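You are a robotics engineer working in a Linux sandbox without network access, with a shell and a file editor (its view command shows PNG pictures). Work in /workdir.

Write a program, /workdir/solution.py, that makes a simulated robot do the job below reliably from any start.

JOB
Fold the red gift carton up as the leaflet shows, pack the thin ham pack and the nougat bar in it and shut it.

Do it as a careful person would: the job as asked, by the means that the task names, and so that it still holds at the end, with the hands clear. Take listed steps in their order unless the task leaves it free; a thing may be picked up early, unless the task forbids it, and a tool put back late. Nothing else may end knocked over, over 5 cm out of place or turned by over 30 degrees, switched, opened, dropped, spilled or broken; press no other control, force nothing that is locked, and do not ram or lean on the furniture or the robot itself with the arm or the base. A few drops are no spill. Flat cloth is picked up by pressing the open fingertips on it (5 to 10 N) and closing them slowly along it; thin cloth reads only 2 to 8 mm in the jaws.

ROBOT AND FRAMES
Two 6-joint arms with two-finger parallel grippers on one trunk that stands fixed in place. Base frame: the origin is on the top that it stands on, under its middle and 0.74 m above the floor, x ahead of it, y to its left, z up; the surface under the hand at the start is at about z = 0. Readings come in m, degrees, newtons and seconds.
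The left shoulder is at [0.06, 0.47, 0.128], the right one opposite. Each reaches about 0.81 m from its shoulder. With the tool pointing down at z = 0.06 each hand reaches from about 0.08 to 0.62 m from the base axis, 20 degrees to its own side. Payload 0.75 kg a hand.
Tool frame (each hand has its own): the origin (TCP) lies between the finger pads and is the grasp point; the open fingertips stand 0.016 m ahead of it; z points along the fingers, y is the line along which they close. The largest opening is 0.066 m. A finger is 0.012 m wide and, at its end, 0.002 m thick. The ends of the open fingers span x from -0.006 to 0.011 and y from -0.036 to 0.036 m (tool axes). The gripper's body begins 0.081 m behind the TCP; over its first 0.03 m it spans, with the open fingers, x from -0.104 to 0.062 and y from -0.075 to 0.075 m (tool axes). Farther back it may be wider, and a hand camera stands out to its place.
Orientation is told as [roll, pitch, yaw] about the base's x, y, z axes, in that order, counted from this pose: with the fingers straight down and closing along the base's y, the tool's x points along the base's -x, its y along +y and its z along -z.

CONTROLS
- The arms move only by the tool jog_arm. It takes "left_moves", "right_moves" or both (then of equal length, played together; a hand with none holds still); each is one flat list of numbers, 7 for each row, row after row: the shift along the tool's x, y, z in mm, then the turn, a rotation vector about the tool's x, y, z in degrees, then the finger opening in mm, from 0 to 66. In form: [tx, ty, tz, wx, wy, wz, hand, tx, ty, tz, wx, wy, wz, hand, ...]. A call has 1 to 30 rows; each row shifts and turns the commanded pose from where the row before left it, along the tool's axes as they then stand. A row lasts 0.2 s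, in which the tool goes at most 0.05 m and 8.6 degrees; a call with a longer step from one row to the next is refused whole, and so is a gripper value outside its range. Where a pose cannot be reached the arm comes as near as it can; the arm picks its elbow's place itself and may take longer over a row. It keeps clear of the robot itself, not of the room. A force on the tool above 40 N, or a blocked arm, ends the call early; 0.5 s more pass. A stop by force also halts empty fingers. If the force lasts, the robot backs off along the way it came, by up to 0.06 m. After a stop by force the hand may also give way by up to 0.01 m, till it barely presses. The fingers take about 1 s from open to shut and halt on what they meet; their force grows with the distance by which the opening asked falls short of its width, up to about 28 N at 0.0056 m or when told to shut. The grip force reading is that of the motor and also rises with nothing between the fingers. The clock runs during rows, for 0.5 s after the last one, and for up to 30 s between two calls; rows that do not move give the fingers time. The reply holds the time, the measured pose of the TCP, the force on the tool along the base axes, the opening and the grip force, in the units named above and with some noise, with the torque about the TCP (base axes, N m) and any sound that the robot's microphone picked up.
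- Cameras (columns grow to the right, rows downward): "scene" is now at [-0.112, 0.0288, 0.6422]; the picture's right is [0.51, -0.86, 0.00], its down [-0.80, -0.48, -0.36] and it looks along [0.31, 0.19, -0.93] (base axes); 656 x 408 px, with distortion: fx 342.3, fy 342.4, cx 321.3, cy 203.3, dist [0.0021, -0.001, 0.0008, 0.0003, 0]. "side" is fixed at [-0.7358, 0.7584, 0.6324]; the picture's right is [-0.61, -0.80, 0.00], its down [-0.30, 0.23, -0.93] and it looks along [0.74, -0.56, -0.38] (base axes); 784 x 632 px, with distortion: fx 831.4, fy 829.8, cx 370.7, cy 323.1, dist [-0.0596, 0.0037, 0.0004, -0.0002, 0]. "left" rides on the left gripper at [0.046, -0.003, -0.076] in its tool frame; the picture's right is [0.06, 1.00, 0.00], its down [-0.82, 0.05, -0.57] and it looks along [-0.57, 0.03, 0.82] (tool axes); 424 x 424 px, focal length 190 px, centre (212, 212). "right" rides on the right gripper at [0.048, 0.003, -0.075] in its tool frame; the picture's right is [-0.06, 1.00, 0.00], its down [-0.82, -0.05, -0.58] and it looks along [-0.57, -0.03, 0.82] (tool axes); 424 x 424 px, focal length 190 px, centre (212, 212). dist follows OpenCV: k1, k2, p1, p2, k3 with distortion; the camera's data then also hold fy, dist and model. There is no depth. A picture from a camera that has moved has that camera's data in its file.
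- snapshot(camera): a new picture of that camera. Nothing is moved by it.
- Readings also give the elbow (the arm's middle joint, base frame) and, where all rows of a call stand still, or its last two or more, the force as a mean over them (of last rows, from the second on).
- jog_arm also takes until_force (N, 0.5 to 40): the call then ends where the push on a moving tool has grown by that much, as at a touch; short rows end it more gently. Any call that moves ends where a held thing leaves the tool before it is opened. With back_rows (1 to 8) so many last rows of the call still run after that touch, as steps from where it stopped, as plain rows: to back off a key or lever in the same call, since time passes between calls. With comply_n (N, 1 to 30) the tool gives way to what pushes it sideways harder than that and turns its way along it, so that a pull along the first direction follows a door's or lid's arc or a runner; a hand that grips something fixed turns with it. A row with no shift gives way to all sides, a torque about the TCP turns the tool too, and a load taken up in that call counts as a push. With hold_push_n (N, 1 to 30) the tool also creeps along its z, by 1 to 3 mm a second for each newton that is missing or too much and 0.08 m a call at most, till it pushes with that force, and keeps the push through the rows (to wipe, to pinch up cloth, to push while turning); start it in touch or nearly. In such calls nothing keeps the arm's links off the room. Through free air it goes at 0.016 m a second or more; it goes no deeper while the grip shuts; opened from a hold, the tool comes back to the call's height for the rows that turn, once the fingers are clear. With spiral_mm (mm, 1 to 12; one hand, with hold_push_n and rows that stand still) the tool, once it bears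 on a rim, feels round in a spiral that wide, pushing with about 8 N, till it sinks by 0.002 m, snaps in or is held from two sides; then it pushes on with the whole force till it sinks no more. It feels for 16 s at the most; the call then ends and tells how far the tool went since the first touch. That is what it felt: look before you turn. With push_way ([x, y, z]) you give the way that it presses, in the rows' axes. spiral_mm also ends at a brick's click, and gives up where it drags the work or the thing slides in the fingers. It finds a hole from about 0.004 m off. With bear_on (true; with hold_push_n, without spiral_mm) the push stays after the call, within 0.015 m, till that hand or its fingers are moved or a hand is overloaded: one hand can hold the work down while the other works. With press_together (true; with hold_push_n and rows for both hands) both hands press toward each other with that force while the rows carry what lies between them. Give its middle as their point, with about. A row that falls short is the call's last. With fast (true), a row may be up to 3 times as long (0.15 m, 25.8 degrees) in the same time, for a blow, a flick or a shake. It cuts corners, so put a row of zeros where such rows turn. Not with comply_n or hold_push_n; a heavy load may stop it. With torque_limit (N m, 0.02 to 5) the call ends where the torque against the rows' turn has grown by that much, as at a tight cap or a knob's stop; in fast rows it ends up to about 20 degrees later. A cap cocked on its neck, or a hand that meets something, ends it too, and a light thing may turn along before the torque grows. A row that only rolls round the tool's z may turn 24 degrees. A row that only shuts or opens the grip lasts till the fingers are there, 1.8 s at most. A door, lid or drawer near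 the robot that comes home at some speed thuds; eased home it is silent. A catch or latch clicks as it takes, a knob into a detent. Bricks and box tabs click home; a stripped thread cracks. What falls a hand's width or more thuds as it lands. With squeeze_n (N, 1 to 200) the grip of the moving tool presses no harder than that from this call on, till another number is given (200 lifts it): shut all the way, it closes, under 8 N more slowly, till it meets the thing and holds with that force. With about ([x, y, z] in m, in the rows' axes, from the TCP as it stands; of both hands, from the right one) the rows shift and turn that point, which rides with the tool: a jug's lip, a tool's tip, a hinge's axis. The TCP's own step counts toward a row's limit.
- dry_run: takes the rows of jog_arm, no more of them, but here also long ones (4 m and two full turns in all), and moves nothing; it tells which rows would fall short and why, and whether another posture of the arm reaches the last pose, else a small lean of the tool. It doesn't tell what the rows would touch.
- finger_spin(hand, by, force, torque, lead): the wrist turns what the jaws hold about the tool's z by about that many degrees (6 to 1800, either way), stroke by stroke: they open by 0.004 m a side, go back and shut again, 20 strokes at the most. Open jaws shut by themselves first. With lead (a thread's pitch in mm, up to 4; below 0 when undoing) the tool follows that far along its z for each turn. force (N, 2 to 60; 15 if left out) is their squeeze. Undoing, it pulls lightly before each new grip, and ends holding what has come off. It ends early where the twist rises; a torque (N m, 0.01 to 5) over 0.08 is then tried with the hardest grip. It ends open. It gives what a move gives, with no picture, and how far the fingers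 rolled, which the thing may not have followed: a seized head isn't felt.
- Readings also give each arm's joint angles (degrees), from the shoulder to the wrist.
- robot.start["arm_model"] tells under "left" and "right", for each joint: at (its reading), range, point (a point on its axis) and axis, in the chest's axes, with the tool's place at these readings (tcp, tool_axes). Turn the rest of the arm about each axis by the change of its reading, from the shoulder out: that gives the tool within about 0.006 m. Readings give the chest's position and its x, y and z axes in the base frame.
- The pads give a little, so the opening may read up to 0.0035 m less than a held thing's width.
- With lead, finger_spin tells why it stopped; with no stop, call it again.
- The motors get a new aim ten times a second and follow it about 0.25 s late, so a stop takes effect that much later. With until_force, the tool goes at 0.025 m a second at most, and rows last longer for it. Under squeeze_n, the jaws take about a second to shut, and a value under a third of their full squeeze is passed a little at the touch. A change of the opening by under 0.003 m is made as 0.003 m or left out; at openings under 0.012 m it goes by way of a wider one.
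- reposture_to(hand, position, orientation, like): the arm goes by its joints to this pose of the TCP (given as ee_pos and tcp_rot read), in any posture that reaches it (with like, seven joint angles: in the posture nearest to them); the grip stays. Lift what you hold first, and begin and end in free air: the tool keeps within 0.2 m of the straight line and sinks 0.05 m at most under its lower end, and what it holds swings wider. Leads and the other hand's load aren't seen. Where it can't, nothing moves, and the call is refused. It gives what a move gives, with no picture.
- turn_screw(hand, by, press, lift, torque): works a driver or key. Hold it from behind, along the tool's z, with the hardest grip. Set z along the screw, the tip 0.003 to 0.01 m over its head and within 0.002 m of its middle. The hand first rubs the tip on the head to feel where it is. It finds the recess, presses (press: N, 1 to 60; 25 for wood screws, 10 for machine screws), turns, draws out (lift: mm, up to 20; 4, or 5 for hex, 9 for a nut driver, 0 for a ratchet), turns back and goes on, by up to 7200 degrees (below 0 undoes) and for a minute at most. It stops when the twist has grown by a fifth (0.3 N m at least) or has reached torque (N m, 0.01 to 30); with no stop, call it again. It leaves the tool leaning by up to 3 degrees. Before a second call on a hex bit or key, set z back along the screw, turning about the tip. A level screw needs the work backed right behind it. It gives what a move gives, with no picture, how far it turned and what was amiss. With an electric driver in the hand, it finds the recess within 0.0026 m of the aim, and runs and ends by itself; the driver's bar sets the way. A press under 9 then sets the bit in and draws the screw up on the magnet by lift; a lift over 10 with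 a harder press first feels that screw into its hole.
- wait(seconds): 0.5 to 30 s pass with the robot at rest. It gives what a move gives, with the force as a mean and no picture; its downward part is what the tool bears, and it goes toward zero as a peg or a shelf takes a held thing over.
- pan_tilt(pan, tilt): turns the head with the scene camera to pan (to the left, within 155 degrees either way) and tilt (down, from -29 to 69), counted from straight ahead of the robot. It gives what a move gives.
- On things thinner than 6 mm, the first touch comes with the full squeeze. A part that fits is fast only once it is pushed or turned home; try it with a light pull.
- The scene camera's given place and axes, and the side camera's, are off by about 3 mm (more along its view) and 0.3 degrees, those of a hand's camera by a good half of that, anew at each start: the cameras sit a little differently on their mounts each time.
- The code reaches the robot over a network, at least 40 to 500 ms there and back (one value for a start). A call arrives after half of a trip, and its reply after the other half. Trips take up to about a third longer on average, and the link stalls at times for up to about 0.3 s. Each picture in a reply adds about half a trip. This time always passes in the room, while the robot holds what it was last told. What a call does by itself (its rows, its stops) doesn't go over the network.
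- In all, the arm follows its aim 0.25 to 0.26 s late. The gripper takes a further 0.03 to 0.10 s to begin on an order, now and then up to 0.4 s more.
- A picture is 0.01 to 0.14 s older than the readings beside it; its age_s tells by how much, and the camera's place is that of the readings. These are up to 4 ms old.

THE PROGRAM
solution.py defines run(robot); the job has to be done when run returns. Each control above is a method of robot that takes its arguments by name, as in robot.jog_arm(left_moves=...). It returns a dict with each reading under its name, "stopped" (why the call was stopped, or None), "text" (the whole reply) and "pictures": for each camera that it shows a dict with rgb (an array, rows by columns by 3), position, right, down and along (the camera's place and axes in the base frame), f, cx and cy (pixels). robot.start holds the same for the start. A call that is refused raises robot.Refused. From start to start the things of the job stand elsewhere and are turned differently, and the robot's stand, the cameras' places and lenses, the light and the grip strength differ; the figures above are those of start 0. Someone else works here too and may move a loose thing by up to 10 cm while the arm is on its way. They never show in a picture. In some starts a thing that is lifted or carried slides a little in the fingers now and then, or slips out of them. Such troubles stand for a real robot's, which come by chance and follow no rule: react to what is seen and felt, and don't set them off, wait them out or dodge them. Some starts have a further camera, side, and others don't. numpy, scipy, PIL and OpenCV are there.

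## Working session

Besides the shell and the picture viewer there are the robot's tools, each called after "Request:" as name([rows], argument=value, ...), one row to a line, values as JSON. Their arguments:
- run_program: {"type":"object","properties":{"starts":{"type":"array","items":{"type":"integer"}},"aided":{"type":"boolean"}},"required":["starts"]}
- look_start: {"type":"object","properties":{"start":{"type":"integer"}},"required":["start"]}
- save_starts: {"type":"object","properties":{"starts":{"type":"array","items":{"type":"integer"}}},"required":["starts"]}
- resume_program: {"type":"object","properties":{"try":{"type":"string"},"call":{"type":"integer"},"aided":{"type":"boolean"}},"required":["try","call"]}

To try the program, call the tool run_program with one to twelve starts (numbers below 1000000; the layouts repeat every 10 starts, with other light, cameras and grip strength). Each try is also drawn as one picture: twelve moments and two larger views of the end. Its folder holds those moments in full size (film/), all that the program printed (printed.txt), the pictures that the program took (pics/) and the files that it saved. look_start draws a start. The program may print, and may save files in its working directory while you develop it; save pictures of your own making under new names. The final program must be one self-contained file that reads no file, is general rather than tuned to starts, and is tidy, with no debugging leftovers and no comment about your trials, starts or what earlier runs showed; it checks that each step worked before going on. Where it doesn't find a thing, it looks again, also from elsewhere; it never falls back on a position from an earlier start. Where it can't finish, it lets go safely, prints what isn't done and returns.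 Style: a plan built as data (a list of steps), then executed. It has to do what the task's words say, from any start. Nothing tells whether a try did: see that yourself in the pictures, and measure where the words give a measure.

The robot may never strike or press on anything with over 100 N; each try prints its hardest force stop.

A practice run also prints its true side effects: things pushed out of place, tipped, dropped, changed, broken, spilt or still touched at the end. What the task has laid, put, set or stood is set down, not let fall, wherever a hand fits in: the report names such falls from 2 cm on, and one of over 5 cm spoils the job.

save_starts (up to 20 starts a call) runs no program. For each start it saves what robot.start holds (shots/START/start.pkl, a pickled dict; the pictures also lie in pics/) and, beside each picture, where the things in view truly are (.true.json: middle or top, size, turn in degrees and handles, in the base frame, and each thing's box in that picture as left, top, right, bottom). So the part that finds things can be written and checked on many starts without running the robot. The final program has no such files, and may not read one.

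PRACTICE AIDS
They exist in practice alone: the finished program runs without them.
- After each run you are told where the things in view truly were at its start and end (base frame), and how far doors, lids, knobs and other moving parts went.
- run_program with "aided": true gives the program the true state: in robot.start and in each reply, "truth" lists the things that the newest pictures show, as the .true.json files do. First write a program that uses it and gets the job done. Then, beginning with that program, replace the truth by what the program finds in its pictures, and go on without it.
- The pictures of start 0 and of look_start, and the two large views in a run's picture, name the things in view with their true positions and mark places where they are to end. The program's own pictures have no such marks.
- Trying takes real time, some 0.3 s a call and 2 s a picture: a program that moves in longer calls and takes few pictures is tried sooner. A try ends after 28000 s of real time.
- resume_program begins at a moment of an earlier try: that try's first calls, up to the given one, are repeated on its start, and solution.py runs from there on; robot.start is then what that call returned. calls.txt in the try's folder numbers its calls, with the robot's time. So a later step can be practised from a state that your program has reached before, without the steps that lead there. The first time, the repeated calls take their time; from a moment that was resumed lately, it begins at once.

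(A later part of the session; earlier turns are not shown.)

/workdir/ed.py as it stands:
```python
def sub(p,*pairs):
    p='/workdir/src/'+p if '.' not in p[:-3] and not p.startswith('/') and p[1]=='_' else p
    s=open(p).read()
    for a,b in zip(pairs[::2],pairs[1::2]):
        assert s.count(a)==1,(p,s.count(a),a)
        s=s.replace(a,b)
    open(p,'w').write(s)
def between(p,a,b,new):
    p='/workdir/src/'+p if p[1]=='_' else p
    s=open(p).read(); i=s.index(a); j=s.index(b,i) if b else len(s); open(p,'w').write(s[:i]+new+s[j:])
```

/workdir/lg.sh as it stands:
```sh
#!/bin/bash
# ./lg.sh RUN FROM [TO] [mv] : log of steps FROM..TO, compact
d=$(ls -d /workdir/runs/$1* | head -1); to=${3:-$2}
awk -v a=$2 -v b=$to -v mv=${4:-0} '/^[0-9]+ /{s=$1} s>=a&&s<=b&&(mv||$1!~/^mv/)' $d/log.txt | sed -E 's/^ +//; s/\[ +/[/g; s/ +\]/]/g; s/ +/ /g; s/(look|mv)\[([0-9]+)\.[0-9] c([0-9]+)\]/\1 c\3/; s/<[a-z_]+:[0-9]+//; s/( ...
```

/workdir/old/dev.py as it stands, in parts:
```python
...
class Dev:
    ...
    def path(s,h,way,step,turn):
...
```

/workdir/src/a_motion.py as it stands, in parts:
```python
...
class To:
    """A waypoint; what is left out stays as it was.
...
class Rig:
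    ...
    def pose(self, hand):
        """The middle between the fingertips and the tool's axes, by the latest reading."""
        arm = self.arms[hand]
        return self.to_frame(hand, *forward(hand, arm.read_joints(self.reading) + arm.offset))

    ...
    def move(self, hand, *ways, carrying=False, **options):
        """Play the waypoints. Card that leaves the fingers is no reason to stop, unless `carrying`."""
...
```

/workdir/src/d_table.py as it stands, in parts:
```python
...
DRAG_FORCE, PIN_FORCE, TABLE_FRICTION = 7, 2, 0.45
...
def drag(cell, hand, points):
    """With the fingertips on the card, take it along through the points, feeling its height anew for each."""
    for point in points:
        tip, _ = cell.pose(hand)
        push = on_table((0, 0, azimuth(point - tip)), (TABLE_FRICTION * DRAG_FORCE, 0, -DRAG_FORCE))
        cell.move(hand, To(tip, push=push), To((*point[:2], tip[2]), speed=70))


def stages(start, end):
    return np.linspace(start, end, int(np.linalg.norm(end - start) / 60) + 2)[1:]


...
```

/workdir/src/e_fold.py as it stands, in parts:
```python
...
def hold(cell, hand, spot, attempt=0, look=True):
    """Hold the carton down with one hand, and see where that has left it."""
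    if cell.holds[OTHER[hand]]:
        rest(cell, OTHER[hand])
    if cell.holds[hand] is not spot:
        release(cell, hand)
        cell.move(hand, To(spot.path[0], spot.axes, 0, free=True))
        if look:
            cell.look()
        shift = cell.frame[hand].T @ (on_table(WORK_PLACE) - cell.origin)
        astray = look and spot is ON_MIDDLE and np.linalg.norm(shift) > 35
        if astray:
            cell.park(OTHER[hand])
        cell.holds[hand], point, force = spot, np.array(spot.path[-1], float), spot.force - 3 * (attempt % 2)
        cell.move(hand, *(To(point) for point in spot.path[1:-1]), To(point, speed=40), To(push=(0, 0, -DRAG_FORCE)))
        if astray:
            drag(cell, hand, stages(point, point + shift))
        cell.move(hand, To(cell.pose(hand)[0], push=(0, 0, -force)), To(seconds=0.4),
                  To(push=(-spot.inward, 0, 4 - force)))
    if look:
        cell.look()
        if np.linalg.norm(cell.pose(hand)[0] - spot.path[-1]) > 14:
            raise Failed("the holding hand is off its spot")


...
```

Request:
run_program(starts=[1,2,3,4,6,7,8,9], aided=true)

```text
start 1: the program ran to its end; ended at 1100 s after 411 calls; force stops 0; side effects: none; picture: runs/050_start1/film.png
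truly, at the start (base frame, m): red gift carton middle [0.255, 0.159, 0.002], turned -147.0 degrees; thin ham pack middle [0.17, 0.354, 0.009], turned -167.0 degrees; red gift carton inside top [0.257, 0.156, 0.003], turned -147.0 degrees; nougat bar middle [0.089, -0.177, 0.008], turned 37.0 degrees; red gift carton right lid wing middle [0.252, -0.008, 0.002], turned to 0.0 degrees (shut 90.0, open 0.0); red gift carton lid middle [0.331, 0.043, 0.002], turned to -0.0 degrees (shut 90.0, open 0.0); red gift carton tuck flap middle [0.366, -0.011, 0.002], turned to -0.0 degrees (shut 90.0, open 0.0); red gift carton right back ear middle [0.208, 0.046, 0.002], turned to 0.0 degrees (shut 90.0, open 0.0); red gift carton back wall middle [0.293, 0.1, 0.002], turned to -0.0 degrees (shut 90.0, open 0.0); red gift carton left lid wing middle [0.408, 0.094, 0.002], turned to 0.0 degrees (shut 90.0, open 0.0); red gift carton right outer wall middle [0.161, 0.097, 0.002], turned to -0.0 degrees (shut 90.0, open 0.0); red gift carton right wall top middle [0.136, 0.081, 0.002], turned to -0.0 degrees (shut 90.0, open 0.0); red gift carton left back ear middle [0.377, 0.157, 0.002], turned to 0.0 degrees (shut 90.0, open 0.0); red gift carton right inner wall middle [0.111, 0.065, 0.002], turned to -0.0 degrees (shut 90.0, open 0.0); red gift carton right front ear middle [0.133, 0.161, 0.002], turned to -0.0 degrees (shut 90.0, open 0.0); red gift carton front wall middle [0.216, 0.217, 0.002], turned to 0.0 degrees (shut 90.0, open 0.0)
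truly, at the end (base frame, m): red gift carton middle [0.3, -0.024, 0.002], turned -76.0 degrees; thin ham pack middle [0.273, 0.476, 0.009], turned -90.0 degrees; red gift carton inside top [0.304, -0.023, 0.003], turned -76.0 degrees; nougat bar middle [0.026, -0.191, 0.008], turned 91.0 degrees; barrel lid middle [0.31, -0.405, 0.014], turned -90.0 degrees; round nozzle middle [0.215, -0.438, 0.029], turned -90.0 degrees; sealing ring middle [0.31, -0.49, 0.005], turned -90.0 degrees; star nozzle middle [0.215, -0.503, 0.029], turned -90.0 degrees; red gift carton right lid wing middle [0.373, -0.102, 0.096], turned to 1.0 degrees (shut 90.0, open 0.0); red gift carton right wall top middle [0.32, -0.104, 0.055], turned to 82.1 degrees (shut 90.0, open 0.0); red gift carton left inner wall middle [0.258, 0.142, 0.002], turned to 0.2 degrees (shut 90.0, open 0.0); red gift carton left lid wing middle [0.328, 0.079, 0.096], turned to 0.0 degrees (shut 90.0, open 0.0); nozzle block middle [0.215, -0.533, 0.027], turned -90.0 degrees; red gift carton right front ear middle [0.295, -0.11, 0.027], turned to 89.3 degrees (shut 90.0, open 0.0); red gift carton right outer wall middle [0.321, -0.107, 0.028], turned to 89.5 degrees (shut 90.0, open 0.0); nozzle holder middle [0.312, -0.572, 0.016], turned -80.0 degrees
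truly, parts that move: red gift carton right lid wing turns from 90 (shut) to 0 (open) degrees: 0 at the start, 0 to 1.2 on the way, 1 at the end; red gift carton lid turns from 90 (shut) to 0 (open) degrees: -0 at the start, -23.1 to 22.5 on the way, -9.7 at the end; red gift carton tuck flap turns from 90 (shut) to 0 (open) degrees: -0 at the start, -3.5 to 3.7 on the way, -1.3 at the end; red gift carton right back ear turns from 90 (shut) to 0 (open) degrees: 0 at the start, -1.1 to 153.6 on the way, 89.3 at the end; red gift carton back wall turns from 90 (shut) to 0 (open) degrees: -0 at the start, -0 to 89.2 on the way, 89.2 at the end; red gift carton left lid wing turns from 90 (shut) to 0 (open) degrees: 0 at the start, 0 to 0.3 on the way, 0 at the end; red gift carton right outer wall turns from 90 (shut) to 0 (open) degrees: -0 at the start, -0.1 to 89.8 on the way, 89.5 at the end; red gift carton right wall top turns from 90 (shut) to 0 (open) degrees: -0 at the start, -0.2 to 86.3 on the way, 82.1 at the end
NOT DONE fold the left front ear in

start 2: the program ran to its end; ended at 807 s after 276 calls; force stops 0; side effects: none; picture: runs/050_start2/film.png
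truly, at the start (base frame, m): red gift carton middle [0.17, 0.224, 0.002], turned -43.0 degrees; thin ham pack middle [0.202, 0.451, 0.009], turned 166.0 degrees; red gift carton inside top [0.173, 0.227, 0.003], turned -43.0 degrees; nougat bar middle [0.043, -0.119, 0.008], turned -24.0 degrees; red gift carton right inner wall middle [0.295, 0.106, 0.002], turned to -0.0 degrees (shut 90.0, open 0.0); red gift carton right wall top middle [0.274, 0.126, 0.002], turned to -0.0 degrees (shut 90.0, open 0.0); red gift carton right front ear middle [0.197, 0.105, 0.002], turned to -0.0 degrees (shut 90.0, open 0.0); red gift carton right outer wall middle [0.252, 0.147, 0.002], turned to -0.0 degrees (shut 90.0, open 0.0); red gift carton right back ear middle [0.29, 0.204, 0.002], turned to 0.0 degrees (shut 90.0, open 0.0); red gift carton tuck flap middle [0.309, 0.372, 0.002], turned to -0.0 degrees (shut 90.0, open 0.0); red gift carton front wall middle [0.122, 0.173, 0.002], turned to 0.0 degrees (shut 90.0, open 0.0); red gift carton lid middle [0.265, 0.325, 0.002], turned to -0.0 degrees (shut 90.0, open 0.0); red gift carton right lid wing middle [0.333, 0.26, 0.002], turned to 0.0 degrees (shut 90.0, open 0.0); red gift carton left lid wing middle [0.197, 0.388, 0.002], turned to 0.0 degrees (shut 90.0, open 0.0); red gift carton back wall middle [0.218, 0.275, 0.002], turned to -0.0 degrees (shut 90.0, open 0.0); gift box leaflet middle [0.611, 0.295, 0.133], turned -78.0 degrees
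truly, at the end (base frame, m): red gift carton middle [0.346, -0.007, 0.002], turned -68.0 degrees; thin ham pack middle [0.332, 0.558, 0.009], turned 180.0 degrees; red gift carton inside top [0.349, -0.006, 0.003], turned -68.0 degrees; nougat bar middle [0.09, -0.259, 0.008], turned -90.0 degrees; barrel lid middle [0.31, -0.405, 0.014], turned -90.0 degrees; round nozzle middle [0.215, -0.438, 0.029], turned -90.0 degrees; sealing ring middle [0.31, -0.49, 0.005], turned -90.0 degrees; star nozzle middle [0.215, -0.503, 0.029], turned -90.0 degrees; red gift carton left inner wall middle [0.281, 0.151, 0.002], turned to 0.0 degrees (shut 90.0, open 0.0); nozzle block middle [0.215, -0.533, 0.027], turned -90.0 degrees; red gift carton right inner wall middle [0.411, -0.166, 0.002], turned to 0.0 degrees (shut 90.0, open 0.0); nozzle holder middle [0.312, -0.572, 0.016], turned -80.0 degrees; red gift carton left wall top middle [0.292, 0.124, 0.002], turned to -0.0 degrees (shut 90.0, open 0.0); red gift carton right front ear middle [0.321, -0.127, 0.002], turned to 0.3 degrees (shut 90.0, open 0.0); flat nozzle middle [0.215, -0.568, 0.029], turned -90.0 degrees; red gift carton right wall top middle [0.4, -0.139, 0.002], turned to -0.1 degrees (shut 90.0, open 0.0)
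truly, parts that move: red gift carton right inner wall turns from 90 (shut) to 0 (open) degrees: -0 at the start, -0 to 0.2 on the way, 0 at the end; red gift carton right wall top turns from 90 (shut) to 0 (open) degrees: -0 at the start, -0.2 to -0 on the way, -0.1 at the end; red gift carton right front ear turns from 90 (shut) to 0 (open) degrees: -0 at the start, -0 to 0.4 on the way, 0.3 at the end; red gift carton right outer wall turns from 90 (shut) to 0 (open) degrees: -0 at the start, -0 to 0.6 on the way, 0.5 at the end; red gift carton right back ear turns from 90 (shut) to 0 (open) degrees: 0 at the start, 0 to 0.9 on the way, 0.9 at the end; red gift carton tuck flap turns from 90 (shut) to 0 (open) degrees: -0 at the start, -0 to -0 on the way, 0 at the end; red gift carton front wall turns from 90 (shut) to 0 (open) degrees: 0 at the start, -0.1 to 0.5 on the way, 0.5 at the end; red gift carton lid turns from 90 (shut) to 0 (open) degrees: -0 at the start, -0 to 0.2 on the way, 0.1 at the end
NOT DONE crease the back wall's hinge

start 3: the program ran to its end; ended at 1016 s after 358 calls; force stops 0; side effects: none; picture: runs/050_start3/film.png
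truly, at the start (base frame, m): red gift carton middle [0.29, 0.275, 0.002], turned -149.0 degrees; thin ham pack middle [0.204, 0.503, 0.009], turned -162.0 degrees; red gift carton inside top [0.292, 0.271, 0.003], turned -149.0 degrees; nougat bar middle [0.098, -0.103, 0.008], turned 176.0 degrees; barrel lid middle [0.31, -0.405, 0.014], turned -90.0 degrees; sealing ring middle [0.31, -0.49, 0.005], turned -90.0 degrees; nozzle holder middle [0.312, -0.572, 0.016], turned -80.0 degrees; round nozzle middle [0.215, -0.437, 0.029], turned -90.0 degrees; star nozzle middle [0.215, -0.502, 0.029], turned -90.0 degrees; red gift carton front wall middle [0.253, 0.334, 0.002], turned to 0.0 degrees (shut 90.0, open 0.0); red gift carton left front ear middle [0.34, 0.386, 0.002], turned to -0.0 degrees (shut 90.0, open 0.0); nozzle block middle [0.215, -0.532, 0.027], turned -90.0 degrees; flat nozzle middle [0.215, -0.567, 0.029], turned -90.0 degrees; red gift carton left outer wall middle [0.386, 0.333, 0.002], turned to -0.0 degrees (shut 90.0, open 0.0); red gift carton left wall top middle [0.411, 0.349, 0.002], turned to -0.0 degrees (shut 90.0, open 0.0); red gift carton left inner wall middle [0.436, 0.364, 0.002], turned to -0.0 degrees (shut 90.0, open 0.0)
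truly, at the end (base frame, m): red gift carton middle [0.314, 0.003, 0.01], turned -62.0 degrees; thin ham pack middle [0.204, 0.503, 0.009], turned -162.0 degrees; red gift carton inside top [0.317, 0.005, 0.011], turned -62.0 degrees; nougat bar middle [0.094, -0.257, 0.008], turned -89.0 degrees; barrel lid middle [0.31, -0.405, 0.014], turned -90.0 degrees; round nozzle middle [0.215, -0.437, 0.029], turned -90.0 degrees; sealing ring middle [0.31, -0.49, 0.005], turned -90.0 degrees; star nozzle middle [0.215, -0.502, 0.029], turned -90.0 degrees; red gift carton left inner wall middle [0.234, 0.154, 0.01], turned to 0.0 degrees (shut 90.0, open 0.0); red gift carton right inner wall middle [0.393, -0.149, 0.01], turned to 0.1 degrees (shut 90.0, open 0.0); red gift carton right front ear middle [0.322, -0.107, 0.043], turned to -0.5 degrees (shut 90.0, open 0.0); nozzle block middle [0.215, -0.532, 0.027], turned -90.0 degrees; red gift carton left wall top middle [0.248, 0.129, 0.01], turned to -0.1 degrees (shut 90.0, open 0.0); red gift carton left lid wing middle [0.392, 0.149, 0.002], turned to 0.6 degrees (shut 90.0, open 0.0); nozzle holder middle [0.312, -0.572, 0.016], turned -80.0 degrees; red gift carton left back ear middle [0.327, 0.123, 0.002], turned to 1.0 degrees (shut 90.0, open 0.0)
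truly, parts that move: red gift carton front wall turns from 90 (shut) to 0 (open) degrees: 0 at the start, -0.5 to 139.8 on the way, 78.5 at the end; red gift carton left front ear turns from 90 (shut) to 0 (open) degrees: -0 at the start, -10.8 to 0.3 on the way, -0.5 at the end; red gift carton left outer wall turns from 90 (shut) to 0 (open) degrees: -0 at the start, -0 to 1.5 on the way, 0.1 at the end; red gift carton left wall top turns from 90 (shut) to 0 (open) degrees: -0 at the start, -0.2 to -0 on the way, -0.1 at the end; red gift carton left inner wall turns from 90 (shut) to 0 (open) degrees: -0 at the start, -0 to 0.2 on the way, 0 at the end; red gift carton back wall turns from 90 (shut) to 0 (open) degrees: -0 at the start, -0 to 31.2 on the way, 10.9 at the end; red gift carton left back ear turns from 90 (shut) to 0 (open) degrees: 0 at the start, 0 to 1.1 on the way, 1 at the end; red gift carton right front ear turns from 90 (shut) to 0 (open) degrees: -0 at the start, -10.8 to -0 on the way, -0.5 at the end
NOT DONE raise the back wall

start 4: the program ran to its end; ended at 1345 s after 508 calls; force stops 1, the hardest at 40 N; side effects: none; picture: runs/050_start4/film.png
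truly, at the start (base frame, m): red gift carton middle [0.231, 0.181, 0.002], turned 82.0 degrees; thin ham pack middle [0.265, 0.525, 0.009], turned -87.0 degrees; red gift carton inside top [0.227, 0.181, 0.003], turned 82.0 degrees; nougat bar middle [0.285, -0.136, 0.008], turned -24.0 degrees; sealing ring middle [0.31, -0.49, 0.005], turned -90.0 degrees; barrel lid middle [0.31, -0.405, 0.014], turned -90.0 degrees; nozzle holder middle [0.312, -0.572, 0.016], turned -80.0 degrees; round nozzle middle [0.215, -0.437, 0.029], turned -90.0 degrees; star nozzle middle [0.215, -0.502, 0.029], turned -90.0 degrees; nozzle block middle [0.215, -0.532, 0.027], turned -90.0 degrees; flat nozzle middle [0.215, -0.567, 0.029], turned -90.0 degrees; red gift carton right inner wall middle [0.254, 0.351, 0.002], turned to -0.0 degrees (shut 90.0, open 0.0); red gift carton right wall top middle [0.25, 0.322, 0.002], turned to -0.0 degrees (shut 90.0, open 0.0); red gift carton right outer wall middle [0.246, 0.292, 0.002], turned to -0.0 degrees (shut 90.0, open 0.0); red gift carton right front ear middle [0.312, 0.272, 0.002], turned to -0.0 degrees (shut 90.0, open 0.0); red gift carton right back ear middle [0.177, 0.29, 0.002], turned to 0.0 degrees (shut 90.0, open 0.0)
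truly, at the end (base frame, m): red gift carton middle [0.293, -0.043, 0.002], turned -80.0 degrees; thin ham pack middle [0.265, 0.525, 0.009], turned -87.0 degrees; red gift carton inside top [0.297, -0.042, 0.003], turned -80.0 degrees; nougat bar middle [0.083, -0.257, 0.008], turned 90.0 degrees; barrel lid middle [0.31, -0.405, 0.014], turned -90.0 degrees; round nozzle middle [0.215, -0.437, 0.029], turned -90.0 degrees; sealing ring middle [0.31, -0.49, 0.005], turned -90.0 degrees; red gift carton right lid wing middle [0.36, -0.125, 0.096], turned to 1.0 degrees (shut 90.0, open 0.0); star nozzle middle [0.215, -0.502, 0.029], turned -90.0 degrees; red gift carton right wall top middle [0.308, -0.124, 0.054], turned to 95.1 degrees (shut 90.0, open 0.0); red gift carton right outer wall middle [0.309, -0.127, 0.028], turned to 89.5 degrees (shut 90.0, open 0.0); red gift carton right front ear middle [0.284, -0.128, 0.026], turned to 89.3 degrees (shut 90.0, open 0.0); nozzle block middle [0.215, -0.532, 0.027], turned -90.0 degrees; red gift carton right inner wall middle [0.308, -0.12, 0.028], turned to 84.6 degrees (shut 90.0, open 0.0); red gift carton right back ear middle [0.333, -0.119, 0.026], turned to 89.3 degrees (shut 90.0, open 0.0); nozzle holder middle [0.312, -0.572, 0.016], turned -80.0 degrees
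truly, parts that move: red gift carton right inner wall turns from 90 (shut) to 0 (open) degrees: -0 at the start, -0 to 109.1 on the way, 84.6 at the end; red gift carton right wall top turns from 90 (shut) to 0 (open) degrees: -0 at the start, -0.3 to 95.3 on the way, 95.1 at the end; red gift carton right outer wall turns from 90 (shut) to 0 (open) degrees: -0 at the start, -0 to 90.5 on the way, 89.5 at the end; red gift carton right front ear turns from 90 (shut) to 0 (open) degrees: -0 at the start, -14.6 to 158.7 on the way, 89.3 at the end; red gift carton right back ear turns from 90 (shut) to 0 (open) degrees: 0 at the start, -1.1 to 158.3 on the way, 89.3 at the end; red gift carton front wall turns from 90 (shut) to 0 (open) degrees: 0 at the start, -0.4 to 141.6 on the way, 90 at the end; red gift carton right lid wing turns from 90 (shut) to 0 (open) degrees: 0 at the start, -0.1 to 1.2 on the way, 1 at the end; red gift carton back wall turns from 90 (shut) to 0 (open) degrees: -0 at the start, -0 to 90.1 on the way, 90.1 at the end
NOT DONE close the left end

start 6: the program ran to its end; ended at 743 s after 257 calls; force stops 0; side effects: none; picture: runs/050_start6/film.png
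truly, at the start (base frame, m): red gift carton middle [0.283, 0.251, 0.002], turned -109.0 degrees; thin ham pack middle [0.203, 0.546, 0.009], turned -33.0 degrees; red gift carton inside top [0.287, 0.249, 0.003], turned -109.0 degrees; nougat bar middle [0.314, -0.084, 0.008], turned -78.0 degrees; nozzle holder middle [0.312, -0.522, 0.016], turned -80.0 degrees; sealing ring middle [0.31, -0.44, 0.005], turned -90.0 degrees; barrel lid middle [0.31, -0.355, 0.014], turned -90.0 degrees; star nozzle middle [0.215, -0.452, 0.029], turned -90.0 degrees; flat nozzle middle [0.215, -0.517, 0.029], turned -90.0 degrees; red gift carton left inner wall middle [0.339, 0.413, 0.002], turned to -0.0 degrees (shut 90.0, open 0.0); nozzle block middle [0.215, -0.482, 0.027], turned -90.0 degrees; round nozzle middle [0.215, -0.387, 0.029], turned -90.0 degrees; red gift carton left wall top middle [0.329, 0.385, 0.002], turned to -0.0 degrees (shut 90.0, open 0.0); red gift carton left outer wall middle [0.319, 0.357, 0.002], turned to -0.0 degrees (shut 90.0, open 0.0); red gift carton left front ear middle [0.251, 0.368, 0.002], turned to -0.0 degrees (shut 90.0, open 0.0); red gift carton left back ear middle [0.38, 0.324, 0.002], turned to 0.0 degrees (shut 90.0, open 0.0)
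truly, at the end (base frame, m): red gift carton middle [0.357, 0.002, 0.002], turned -75.0 degrees; thin ham pack middle [0.203, 0.546, 0.009], turned -33.0 degrees; red gift carton inside top [0.361, 0.003, 0.003], turned -75.0 degrees; nougat bar middle [0.089, -0.252, 0.008], turned -90.0 degrees; barrel lid middle [0.31, -0.355, 0.014], turned -90.0 degrees; round nozzle middle [0.215, -0.387, 0.029], turned -90.0 degrees; sealing ring middle [0.31, -0.44, 0.005], turned -90.0 degrees; star nozzle middle [0.215, -0.452, 0.029], turned -90.0 degrees; nozzle block middle [0.215, -0.482, 0.027], turned -90.0 degrees; nozzle holder middle [0.312, -0.522, 0.016], turned -80.0 degrees; flat nozzle middle [0.215, -0.517, 0.029], turned -90.0 degrees; red gift carton left inner wall middle [0.312, 0.168, 0.002], turned to -0.0 degrees (shut 90.0, open 0.0); red gift carton right inner wall middle [0.403, -0.163, 0.002], turned to 0.1 degrees (shut 90.0, open 0.0); red gift carton left wall top middle [0.32, 0.14, 0.002], turned to -0.1 degrees (shut 90.0, open 0.0); red gift carton right wall top middle [0.395, -0.135, 0.002], turned to -0.1 degrees (shut 90.0, open 0.0); red gift carton right front ear middle [0.318, -0.113, 0.002], turned to 0.0 degrees (shut 90.0, open 0.0)
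truly, parts that move: red gift carton left inner wall turns from 90 (shut) to 0 (open) degrees: -0 at the start, -0 to -0 on the way, -0 at the end; red gift carton left wall top turns from 90 (shut) to 0 (open) degrees: -0 at the start, -0.1 to -0 on the way, -0.1 at the end; red gift carton left outer wall turns from 90 (shut) to 0 (open) degrees: -0 at the start, -0 to 0.7 on the way, 0.4 at the end; red gift carton left front ear turns from 90 (shut) to 0 (open) degrees: -0 at the start, -0 to -0 on the way, 0 at the end; red gift carton left back ear turns from 90 (shut) to 0 (open) degrees: 0 at the start, 0 to 1.4 on the way, 1.3 at the end; red gift carton front wall turns from 90 (shut) to 0 (open) degrees: 0 at the start, -0.3 to 0.4 on the way, 0.3 at the end; red gift carton back wall turns from 90 (shut) to 0 (open) degrees: -0 at the start, -0 to 0.3 on the way, 0.1 at the end; red gift carton left lid wing turns from 90 (shut) to 0 (open) degrees: 0 at the start, 0 to 0.9 on the way, 0.9 at the end
NOT DONE crease the back wall's hinge

start 7: the program ran to its end; ended at 703 s after 264 calls; force stops 0; side effects: none; picture: runs/050_start7/film.png
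truly, at the start (base frame, m): red gift carton middle [0.333, 0.192, 0.002], turned -67.0 degrees; thin ham pack middle [0.123, 0.2, 0.009], turned -159.0 degrees; red gift carton inside top [0.336, 0.194, 0.003], turned -67.0 degrees; nougat bar middle [0.215, -0.08, 0.008], turned 19.0 degrees; red gift carton right front ear middle [0.31, 0.072, 0.002], turned to -0.0 degrees (shut 90.0, open 0.0); red gift carton right inner wall middle [0.4, 0.035, 0.002], turned to -0.0 degrees (shut 90.0, open 0.0); red gift carton right wall top middle [0.389, 0.061, 0.002], turned to -0.0 degrees (shut 90.0, open 0.0); red gift carton right outer wall middle [0.377, 0.089, 0.002], turned to -0.0 degrees (shut 90.0, open 0.0); red gift carton front wall middle [0.269, 0.165, 0.002], turned to 0.0 degrees (shut 90.0, open 0.0); red gift carton right back ear middle [0.435, 0.126, 0.002], turned to 0.0 degrees (shut 90.0, open 0.0); red gift carton back wall middle [0.397, 0.22, 0.002], turned to -0.0 degrees (shut 90.0, open 0.0); red gift carton left inner wall middle [0.265, 0.35, 0.002], turned to -0.0 degrees (shut 90.0, open 0.0); red gift carton left wall top middle [0.276, 0.323, 0.002], turned to -0.0 degrees (shut 90.0, open 0.0); red gift carton left back ear middle [0.355, 0.312, 0.002], turned to 0.0 degrees (shut 90.0, open 0.0); red gift carton right lid wing middle [0.496, 0.161, 0.002], turned to 0.0 degrees (shut 90.0, open 0.0); red gift carton left outer wall middle [0.288, 0.295, 0.002], turned to -0.0 degrees (shut 90.0, open 0.0)
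truly, at the end (base frame, m): red gift carton middle [0.328, -0.003, 0.009], turned -71.0 degrees; thin ham pack middle [0.083, 0.255, 0.009], turned -89.0 degrees; red gift carton inside top [0.332, -0.002, 0.01], turned -71.0 degrees; nougat bar middle [0.091, -0.256, 0.008], turned 91.0 degrees; barrel lid middle [0.31, -0.405, 0.014], turned -90.0 degrees; round nozzle middle [0.215, -0.437, 0.029], turned -90.0 degrees; sealing ring middle [0.31, -0.49, 0.005], turned -90.0 degrees; star nozzle middle [0.215, -0.502, 0.029], turned -90.0 degrees; red gift carton right inner wall middle [0.382, -0.165, 0.01], turned to 0.1 degrees (shut 90.0, open 0.0); red gift carton left inner wall middle [0.273, 0.16, 0.01], turned to 0.0 degrees (shut 90.0, open 0.0); red gift carton right front ear middle [0.315, -0.113, 0.041], turned to 0.0 degrees (shut 90.0, open 0.0); red gift carton right wall top middle [0.373, -0.138, 0.009], turned to -0.1 degrees (shut 90.0, open 0.0); red gift carton left wall top middle [0.282, 0.132, 0.01], turned to 0.0 degrees (shut 90.0, open 0.0); nozzle block middle [0.215, -0.532, 0.027], turned -90.0 degrees; nozzle holder middle [0.312, -0.572, 0.016], turned -80.0 degrees; red gift carton right outer wall middle [0.364, -0.109, 0.009], turned to 0.3 degrees (shut 90.0, open 0.0)
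truly, parts that move: red gift carton right front ear turns from 90 (shut) to 0 (open) degrees: -0 at the start, -0 to -0 on the way, 0 at the end; red gift carton right inner wall turns from 90 (shut) to 0 (open) degrees: -0 at the start, -0 to 0.2 on the way, 0.1 at the end; red gift carton right wall top turns from 90 (shut) to 0 (open) degrees: -0 at the start, -0.1 to -0 on the way, -0.1 at the end; red gift carton right outer wall turns from 90 (shut) to 0 (open) degrees: -0 at the start, -0 to 1.1 on the way, 0.3 at the end; red gift carton front wall turns from 90 (shut) to 0 (open) degrees: 0 at the start, -0.1 to 121.1 on the way, 70.4 at the end; red gift carton right back ear turns from 90 (shut) to 0 (open) degrees: 0 at the start, 0 to 0.4 on the way, 0.4 at the end; red gift carton back wall turns from 90 (shut) to 0 (open) degrees: -0 at the start, -0 to 28.7 on the way, 10 at the end; red gift carton left inner wall turns from 90 (shut) to 0 (open) degrees: -0 at the start, -0 to -0 on the way, 0 at the end
NOT DONE raise the back wall

start 8: the program ran to its end; ended at 813 s after 262 calls; force stops 0; side effects: none; picture: runs/050_start8/film.png
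truly, at the start (base frame, m): red gift carton middle [0.207, 0.173, 0.002], turned -80.0 degrees; thin ham pack middle [0.275, 0.417, 0.009], turned -148.0 degrees; red gift carton inside top [0.211, 0.174, 0.003], turned -80.0 degrees; nougat bar middle [0.198, -0.099, 0.008], turned 151.0 degrees; red gift carton right inner wall middle [0.238, 0.004, 0.002], turned to -0.0 degrees (shut 90.0, open 0.0); red gift carton right wall top middle [0.233, 0.033, 0.002], turned to -0.0 degrees (shut 90.0, open 0.0); red gift carton right back ear middle [0.293, 0.086, 0.002], turned to 0.0 degrees (shut 90.0, open 0.0); red gift carton right outer wall middle [0.228, 0.062, 0.002], turned to -0.0 degrees (shut 90.0, open 0.0); red gift carton right lid wing middle [0.36, 0.106, 0.002], turned to 0.0 degrees (shut 90.0, open 0.0); red gift carton right front ear middle [0.158, 0.062, 0.002], turned to -0.0 degrees (shut 90.0, open 0.0); red gift carton back wall middle [0.276, 0.186, 0.002], turned to -0.0 degrees (shut 90.0, open 0.0); red gift carton lid middle [0.344, 0.198, 0.002], turned to -0.0 degrees (shut 90.0, open 0.0); red gift carton front wall middle [0.139, 0.161, 0.002], turned to 0.0 degrees (shut 90.0, open 0.0); red gift carton left lid wing middle [0.327, 0.289, 0.002], turned to 0.0 degrees (shut 90.0, open 0.0); red gift carton tuck flap middle [0.407, 0.209, 0.002], turned to -0.0 degrees (shut 90.0, open 0.0); red gift carton left back ear middle [0.257, 0.284, 0.002], turned to 0.0 degrees (shut 90.0, open 0.0)
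truly, at the end (base frame, m): red gift carton middle [0.301, 0.024, 0.002], turned -63.0 degrees; thin ham pack middle [0.337, 0.559, 0.009], turned 179.0 degrees; red gift carton inside top [0.305, 0.026, 0.003], turned -63.0 degrees; nougat bar middle [0.087, -0.259, 0.008], turned 90.0 degrees; red gift carton left lid wing middle [0.313, 0.135, 0.094], turned to 0.2 degrees (shut 90.0, open 0.0); barrel lid middle [0.31, -0.505, 0.014], turned -90.0 degrees; red gift carton left inner wall middle [0.223, 0.177, 0.003], turned to 0.1 degrees (shut 90.0, open 0.0); red gift carton left back ear middle [0.3, 0.137, 0.026], turned to -1.0 degrees (shut 90.0, open 0.0); round nozzle middle [0.215, -0.538, 0.029], turned -90.0 degrees; red gift carton left wall top middle [0.236, 0.151, 0.002], turned to 0.0 degrees (shut 90.0, open 0.0); red gift carton right inner wall middle [0.379, -0.127, 0.011], turned to 5.6 degrees (shut 90.0, open 0.0); red gift carton tuck flap middle [0.361, 0.055, 0.159], turned to 0.3 degrees (shut 90.0, open 0.0); red gift carton left outer wall middle [0.25, 0.124, 0.002], turned to 0.7 degrees (shut 90.0, open 0.0); red gift carton lid middle [0.355, 0.052, 0.095], turned to 8.9 degrees (shut 90.0, open 0.0); red gift carton right wall top middle [0.366, -0.102, 0.003], turned to 11.8 degrees (shut 90.0, open 0.0); sealing ring middle [0.31, -0.59, 0.005], turned -90.0 degrees
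truly, parts that move: red gift carton right inner wall turns from 90 (shut) to 0 (open) degrees: -0 at the start, -0 to 16.8 on the way, 5.6 at the end; red gift carton right wall top turns from 90 (shut) to 0 (open) degrees: -0 at the start, -0.1 to 26.9 on the way, 11.8 at the end; red gift carton right back ear turns from 90 (shut) to 0 (open) degrees: 0 at the start, -1.1 to 157.1 on the way, 89 at the end; red gift carton right outer wall turns from 90 (shut) to 0 (open) degrees: -0 at the start, -0 to 10.4 on the way, 0.3 at the end; red gift carton right lid wing turns from 90 (shut) to 0 (open) degrees: 0 at the start, 0 to 1.2 on the way, 1.2 at the end; red gift carton right front ear turns from 90 (shut) to 0 (open) degrees: -0 at the start, -0 to 137.9 on the way, 81.2 at the end; red gift carton back wall turns from 90 (shut) to 0 (open) degrees: -0 at the start, -0 to 88.1 on the way, 75.6 at the end; red gift carton lid turns from 90 (shut) to 0 (open) degrees: -0 at the start, -0.3 to 23.4 on the way, 8.9 at the end
NOT DONE close the right end

start 9: the program ran to its end; ended at 1298 s after 443 calls; force stops 1, the hardest at 40 N; side effects: none; picture: runs/050_start9/film.png
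truly, at the start (base frame, m): red gift carton middle [0.306, 0.181, 0.002], turned 121.0 degrees; thin ham pack middle [0.32, 0.498, 0.009], turned 95.0 degrees; red gift carton inside top [0.302, 0.179, 0.003], turned 121.0 degrees; nougat bar middle [0.31, -0.115, 0.008], turned -114.0 degrees; sealing ring middle [0.31, -0.49, 0.005], turned -90.0 degrees; barrel lid middle [0.31, -0.405, 0.014], turned -90.0 degrees; nozzle holder middle [0.312, -0.572, 0.016], turned -80.0 degrees; star nozzle middle [0.215, -0.502, 0.029], turned -90.0 degrees; round nozzle middle [0.215, -0.437, 0.029], turned -90.0 degrees; nozzle block middle [0.215, -0.532, 0.027], turned -90.0 degrees; flat nozzle middle [0.215, -0.567, 0.029], turned -90.0 degrees; red gift carton right front ear middle [0.313, 0.302, 0.002], turned to -0.0 degrees (shut 90.0, open 0.0); red gift carton right inner wall middle [0.218, 0.328, 0.002], turned to -0.0 degrees (shut 90.0, open 0.0); red gift carton right wall top middle [0.233, 0.303, 0.002], turned to -0.0 degrees (shut 90.0, open 0.0); red gift carton right outer wall middle [0.248, 0.277, 0.002], turned to -0.0 degrees (shut 90.0, open 0.0); red gift carton right back ear middle [0.195, 0.232, 0.002], turned to 0.0 degrees (shut 90.0, open 0.0)
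truly, at the end (base frame, m): red gift carton middle [0.32, 0.013, 0.009], turned -59.0 degrees; thin ham pack middle [0.32, 0.498, 0.009], turned 95.0 degrees; red gift carton inside top [0.324, 0.015, 0.009], turned -59.0 degrees; nougat bar middle [0.091, -0.256, 0.008], turned -90.0 degrees; barrel lid middle [0.31, -0.405, 0.014], turned -90.0 degrees; round nozzle middle [0.215, -0.437, 0.029], turned -90.0 degrees; sealing ring middle [0.31, -0.49, 0.005], turned -90.0 degrees; star nozzle middle [0.215, -0.502, 0.029], turned -90.0 degrees; red gift carton left inner wall middle [0.231, 0.159, 0.009], turned to -0.0 degrees (shut 90.0, open 0.0); nozzle block middle [0.215, -0.532, 0.027], turned -90.0 degrees; red gift carton right front ear middle [0.332, -0.098, 0.04], turned to -7.9 degrees (shut 90.0, open 0.0); red gift carton left lid wing middle [0.389, 0.164, 0.002], turned to 0.9 degrees (shut 90.0, open 0.0); red gift carton left wall top middle [0.246, 0.134, 0.009], turned to -0.0 degrees (shut 90.0, open 0.0); red gift carton right inner wall middle [0.409, -0.134, 0.009], turned to 0.0 degrees (shut 90.0, open 0.0); red gift carton left back ear middle [0.325, 0.134, 0.002], turned to 1.2 degrees (shut 90.0, open 0.0); nozzle holder middle [0.312, -0.572, 0.016], turned -80.0 degrees
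truly, parts that move: red gift carton right front ear turns from 90 (shut) to 0 (open) degrees: -0 at the start, -20.6 to 0.3 on the way, -7.9 at the end; red gift carton right inner wall turns from 90 (shut) to 0 (open) degrees: -0 at the start, -0 to 0.2 on the way, 0 at the end; red gift carton right wall top turns from 90 (shut) to 0 (open) degrees: -0 at the start, -0.2 to -0 on the way, -0.1 at the end; red gift carton right outer wall turns from 90 (shut) to 0 (open) degrees: -0 at the start, -0 to 1.1 on the way, 0 at the end; red gift carton right back ear turns from 90 (shut) to 0 (open) degrees: 0 at the start, 0 to 0.8 on the way, 0.7 at the end; red gift carton front wall turns from 90 (shut) to 0 (open) degrees: 0 at the start, -0.1 to 143.5 on the way, 75.9 at the end; red gift carton back wall turns from 90 (shut) to 0 (open) degrees: -0 at the start, -0 to 26.8 on the way, 9.3 at the end; red gift carton right lid wing turns from 90 (shut) to 0 (open) degrees: 0 at the start, 0 to 0.5 on the way, 0.4 at the end
NOT DONE raise the back wall
```

```bash
cd /workdir; for s in 3 6 8; do echo "=== $s"; ./lg.sh 050_start$s 6 12 1 | grep -v "rest:\|release\|park\|withdraw" | grep "^[0-9]\|hold:10[0-9]* [lr] to\[-*[0-9]* [0-9]* [0-9]\]\|moved\|^Att\|crease" | cut -c1-135 | head -19; done
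```

```text
=== 3
6 crease the back wall's hinge [715.0 c254 cpu27]
c256 crease_back_hinge:1110 r to[60 -120 130] e[0 1.7 -0.2] F[4 -0 -1] w39.1 
c259 hold:1072 l to[-5 70 3] e[-1.6 -1.3 4.8] F[3 -2 16] w0.0 
c260 hold:1075 l to[-7 69 8] e[-0 -0.1 -0] F[-3 1 13] w0.0 
look c261 hold:1078 err[-0.2 -4.3 -0.6] n167/0.96 moved[2 0 0]
c262 crease_back_hinge:1112 r to[30 -77 3] e[1.3 4.9 0.3] F[6 -13 9] w40.7 |H e[2 2 -0] F12
c263 crease_back_hinge:1114 r to[30 -57 77] e[11.3 29.3 -1.4] F[0 -0 -1] w39.1 |H e[5 6 -0] F14
c265 crease_back_hinge:1118 r to[30 -92 43] e[1.4 -0.5 2.8] F[-5 -0 -1] w39.1 |H e[5 6 -0] F13
look c267 check_fold:1085 err[-0.1 -4.3 -0.3] n163/0.96 ~floor:0 moved[-2.1 8 2]
Attempt 1 to crease the back wall's hinge failed: the floor stands at 0 degrees.
c274 crease_back_hinge:1110 r to[60 -120 130] e[-0.2 1.1 1.7] F[3 -0 -1] w40.0 
look c276 hold:1066 err[0.4 -3.3 -0.1] n189/0.97 moved[1 -2 0]
c277 hold:1072 l to[-5 70 3] e[-0.5 -1 4.7] F[3 -0 16] w0.0 
c278 hold:1075 l to[-5 69 8] e[1.3 -1 -0.1] F[-3 4 12] w0.0 
c280 crease_back_hinge:1112 r to[30 -77 3] e[3 10.8 0.8] F[4 -13 8] w41.7 |H e[6 4 0] F11
c281 crease_back_hinge:1114 r to[30 -57 77] e[7.2 17.2 -2.8] F[-1 -6 -1] w40.7 |H e[8 8 0] F13
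c283 crease_back_hinge:1118 r to[30 -92 43] e[1.3 1.4 -0.8] F[-5 1 -0] w40.0 |H e[8 7 0] F12
look c285 check_fold:1085 err[-0.9 -4.1 -0.7] n156/0.96 ~floor:11 B=11 moved[-1.8 13 4] tilt=11
7 raise the front wall [803.7 c285 cpu28]
=== 6
6 crease the back wall's hinge [525.2 c184 cpu20]
c186 crease_back_hinge:1110 r to[60 -120 130] e[-2 0.3 0.2] F[4 -1 -1] w38.9 
c189 hold:1072 l to[-5 70 3] e[-0.5 0.4 4.6] F[3 -2 15] w0.0 
c190 hold:1075 l to[-5 70 8] e[0.3 -0.4 0] F[-1 -0 13] w0.0 
c192 crease_back_hinge:1112 r to[30 -77 3] e[-0.9 3.5 1.2] F[6 -14 10] w41.0 |H e[1 1 -0] F13
c193 crease_back_hinge:1114 r to[30 -57 77] e[9.1 28 0.2] F[0 -0 -2] w38.9 |H e[5 6 0] F14
c195 crease_back_hinge:1118 r to[30 -92 43] e[-1.5 -1.1 0.3] F[-5 2 0] w38.9 |H e[5 6 -0] F14
look c197 check_fold:1085 err[0.7 3.9 -0.1] n163/0.92 ~floor:-0 moved[1 10 2]
Attempt 1 to crease the back wall's hinge failed: the floor stands at -0 degrees.
c204 crease_back_hinge:1110 r to[60 -120 130] e[-2.4 -0.8 0.4] F[4 -1 -1] w40.0 
c207 hold:1072 l to[-5 70 3] e[-1.4 -1.1 4.4] F[1 0 14] w0.0 
c208 hold:1075 l to[-6 69 7] e[1 -0.8 0.6] F[-0 0 9] w0.0 
c210 crease_back_hinge:1112 r to[30 -77 3] e[2.7 12.3 1.3] F[6 -14 8] w41.8 |H e[5 6 1] F10
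c211 crease_back_hinge:1114 r to[30 -57 77] e[12.3 30.4 -2.4] F[1 -1 -2] w40.0 |H e[7 9 0] F12
c213 crease_back_hinge:1118 r to[30 -92 43] e[0.5 -0.9 -0.5] F[-5 1 -1] w40.0 |H e[7 9 0] F11
look c215 check_fold:1085 err[1.1 3.6 0.1] n166/0.98 ~floor:-0 moved[-0.5 14 3]
Attempt 2 to crease the back wall's hinge failed: the floor stands at -0 degrees.
c222 crease_back_hinge:1110 r to[60 -120 130] e[-1.1 -0.6 -1.1] F[4 -1 -1] w41.0 
look c224 hold:1066 err[2.1 4.4 0.1] n190/0.94 moved[-0.2 -2 0]
=== 8
6 crease the back wall's hinge [524.0 c165 cpu23]
c167 crease_back_hinge:1110 r to[60 -120 130] e[-1.7 0.1 -1.4] F[3 -1 -0] w39.2 
c170 hold:1072 l to[-5 70 3] e[-1.5 -4.3 3.9] F[3 -1 15] w0.0 
c171 hold:1075 l to[-7 66 7] e[1 -0.3 0] F[-6 3 13] w0.0 
c173 crease_back_hinge:1112 r to[30 -77 3] e[-1.2 1.4 1.3] F[5 -14 8] w40.7 |H e[2 -0 0] F15
c174 crease_back_hinge:1114 r to[30 -57 77] e[1.6 7.8 -0.8] F[-1 -7 -0] w40.0 |H e[5 5 0] F15
c176 crease_back_hinge:1118 r to[30 -92 43] e[-2.5 -0.5 0.4] F[-5 1 -0] w39.2 |H e[5 4 0] F16
look c178 check_fold:1085 err[-1.4 3.5 -0.7] n163/0.94 ~floor:11 B=11 Lo=2 Ro=2 moved[-0.5 7.1 3] tilt=11
7 raise the front wall [564.1 c178 cpu24]
c182 hold:1072 l to[15 10 3] e[-1.3 -5.7 4.8] F[4 -1 15] w0.0 
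c183 hold:1075 l to[14 4 8] e[0.1 0 -0.3] F[-5 4 14] w0.0 
look c184 raise_front_wall:1135 err[-0.6 5.5 -0.3] n173/0.89 ~B:5 F=14 moved[0.7 -2.1 0] tilt=4
look c190 check_fold:1085 err[0.2 2.7 0.2] n258/0.98 ~B:11 ~F:83 F=59 Ro=0 moved[-4.9 17.7 11]
8 raise the back wall [605.9 c190 cpu25]
look c193 hold:1066 err[0.7 1.1 0.8] n235/0.95 moved[0 -3.2 0] tilt=11
c194 hold:1072 l to[10 12 3] e[0.3 -2.5 2.1] F[2 -1 15] w0.0 
c195 hold:1075 l to[10 10 5] e[0.3 -0.3 0.1] F[-7 2 11] w0.0 
c204 hold:1072 l to[136 5 3] e[0.5 -2.9 3.3] F[2 -2 16] w0.0 
c205 hold:1075 l to[136 2 6] e[2 -0.7 -0.2] F[-6 3 11] w0.0 
```

```bash
cd /workdir && python - <<'E'
from ed import *
sub('e_fold.py','''        cell.move(hand, *(To(point) for point in spot.path[1:-1]), To(point, speed=40), To(push=(0, 0, -DRAG_FORCE)))
        if astray:
            drag(cell, hand, stages(point, point + shift))
        cell.move(hand, To(cell.pose(hand)[0], push=(0, 0, -force)), To(seconds=0.4),
                  To(push=(-spot.inward, 0, 4 - force)))
''','''        cell.move(hand, *(To(point) for point in spot.path[1:-1]), To(point, speed=40))
        if astray:
            cell.move(hand, To(push=(0, 0, -DRAG_FORCE)))
            drag(cell, hand, stages(point, point + shift))
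        cell.move(hand, To(point + astray * shift, push=(0, 0, -force)), To(seconds=0.4),
                  To(push=(-spot.inward, 0, 4 - force)))
''')
E
for s in 1 2 3 4 6 7 8 9; do echo "=== $s $(grep -E '^[2-6] ' runs/050_start$s/log.txt | sed -E 's/.*\[([0-9]+).*/\1/' | tr '\n' ' ') $(./lg.sh 050_start$s 4 4 | grep -o 'moved.*\|^Att.*' | sed -E 's/moved//; s/\.[0-9]//g' | cut -c1-60| tr '\n' ' ')"; ./lg.sh 050_start$s 0 3 | grep "^Att" | cut -c1-150; done; ./lg.sh 050_start4 4 4 1 | grep -v "park\|lift_off" | sed -n 8,24p | cut -c1-110
```

```text
=== 1 105 138 175 482 635  [35 124 1] [70 -48 31] [-2 66 0] [-6 37 10] [-1 25 6] [-3 -21 0] [-1 16 4] [-0 12 3] [-2 -26 0] [0 10 1] [-0 -15 0] 
=== 2 71 108 145 433 594  [225 -86 1] [25 -9 0] [16 44 -18] [-1 -29 0] [-17 -28 -12] [-5 -16 -7] [10 28 0] [-1 -8 -4] [1 -4 -2] [-9 21 0] 
=== 3 80 147 147 555 715  [92 197 1] [17 23 0] [4 -6 9] [-22 51 20] [14 -35 0] [-7 33 11] [3 -25 0] [-3 25 7] [4 -25 0] [-1 17 5] [-0 -21 0] Attempt 1 to slide the blank between the arms failed: the bl [-0 12 3] [-1 -1 2] [1 -17 0] 
Attempt 1 to put the nougat bar aside failed: the nougat bar isn't where it was.
=== 4 102 137 137 632 783  [-142 -105 -1] [-24 -19 0] [-65 -112 -43] [-26 76 -2] [-13 25 0] [70 -161 -29] [-107 74 -4] [-39 21 -1] [28 -30 -58] [-48 -15 -1] [-16 -9 -1] Attempt 1 to slide the blank between the arms failed: the bl [1 -4 -7] [1 -2 -6] [1 -1 -6] [0 3 -5] [0 -2 -3] [-24 2 -1] 
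=== 6 78 119 119 367 525  [175 87 1] [35 8 0] [-1 26 8] [6 -21 0] [-0 16 5] [2 9 3] [1 -21 0] [-0 6 2] [1 -12 0] 
=== 7 86 120 151 339 488  [143 -79 1] [22 -15 0] [-13 -19 -8] [-4 -13 -5] [-2 -7 -3] [12 21 0] [-0 -4 -2] 
=== 8 105 149 190 347 524  [162 52 2] [24 5 0] [-3 -9 -4] [-1 2 -2] [0 -5 -2] 
=== 9 107 147 147 762 924  [-139 54 -3] [8 -146 17] [14 96 2] [12 40 0] Attempt 1 to slide the blank between the arms failed: a move [9 -15 50] [26 9 0] [-89 -42 36] [75 -12 2] [38 -12 1] [-21 52 17] [15 -43 0] [-7 33 10] [2 -29 0] [-3 28 7] [2 -26 0] [-1 18 4] Attempt 2 to slide the blank between the arms failed: the bl [2 -23 1] [-4 12 2] [-0 7 2] [2 -23 0] 
look c65 slide_blank:1006 err[1.6 -3.5 0] n276/0.92 moved[-142.7 -105.9 -1]
c67 touch_down:951 l to[295 30 3] e[-0.6 0.7 1.5] F[-2 4 15] w0.0 
c68 drag:960 l to[310 0 4] e[-0 0.2 0] F[-4 8 12] w0.0 
look c72 slide_blank:1006 err[1.7 -3.1 -0.1] n293/0.98 moved[-24.3 -19 0]
c74 touch_down:951 r to[310 3 3] e[-1 1.3 2.5] F[-0 -2 13] w0.0 
c75 spin_blank:994 r to[309 4 5] e[-0.5 -0.2 0.2] F[-0 -1 -1] w0.0 
c76 touch_down:951 l to[211 112 3] e[0.6 -1.4 2.8] F[-1 5 21] w0.0 
c77 drag:960 l to[241 134 6] e[-2.9 -1.8 0.7] F[-1 -4 7] w0.0 
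c78 drag:960 l to[276 147 6] e[-2.6 -3.6 0.4] F[-5 1 9] w0.0 
c79 drag:960 l to[314 150 7] e[-1.7 -2.6 -0.1] F[-5 -0 7] w0.0 
c80 drag:960 l to[351 145 7] e[-4.2 -4.2 0.1] F[-8 2 10] w0.0 
c81 drag:960 l to[385 130 7] e[-3.5 -4.5 -0.1] F[-8 3 11] w0.0 
c82 drag:960 l to[414 107 7] e[-1.2 -2.8 0.3] F[-5 3 10] w0.0 
c83 drag:960 l to[437 77 7] e[1.9 0.3 -0.4] F[-5 5 9] w0.0 
look c88 slide_blank:1006 err[4 -1.1 0.6] n286/0.98 moved[-65.2 -112.6 -43]
c90 touch_down:951 r to[420 -63 3] e[0.1 0.3 0.7] F[-2 -2 14] w0.0 
c91 drag:960 r to[383 -42 4] e[0.1 -1.2 0.1] F[5 3 6] w0.0 
```

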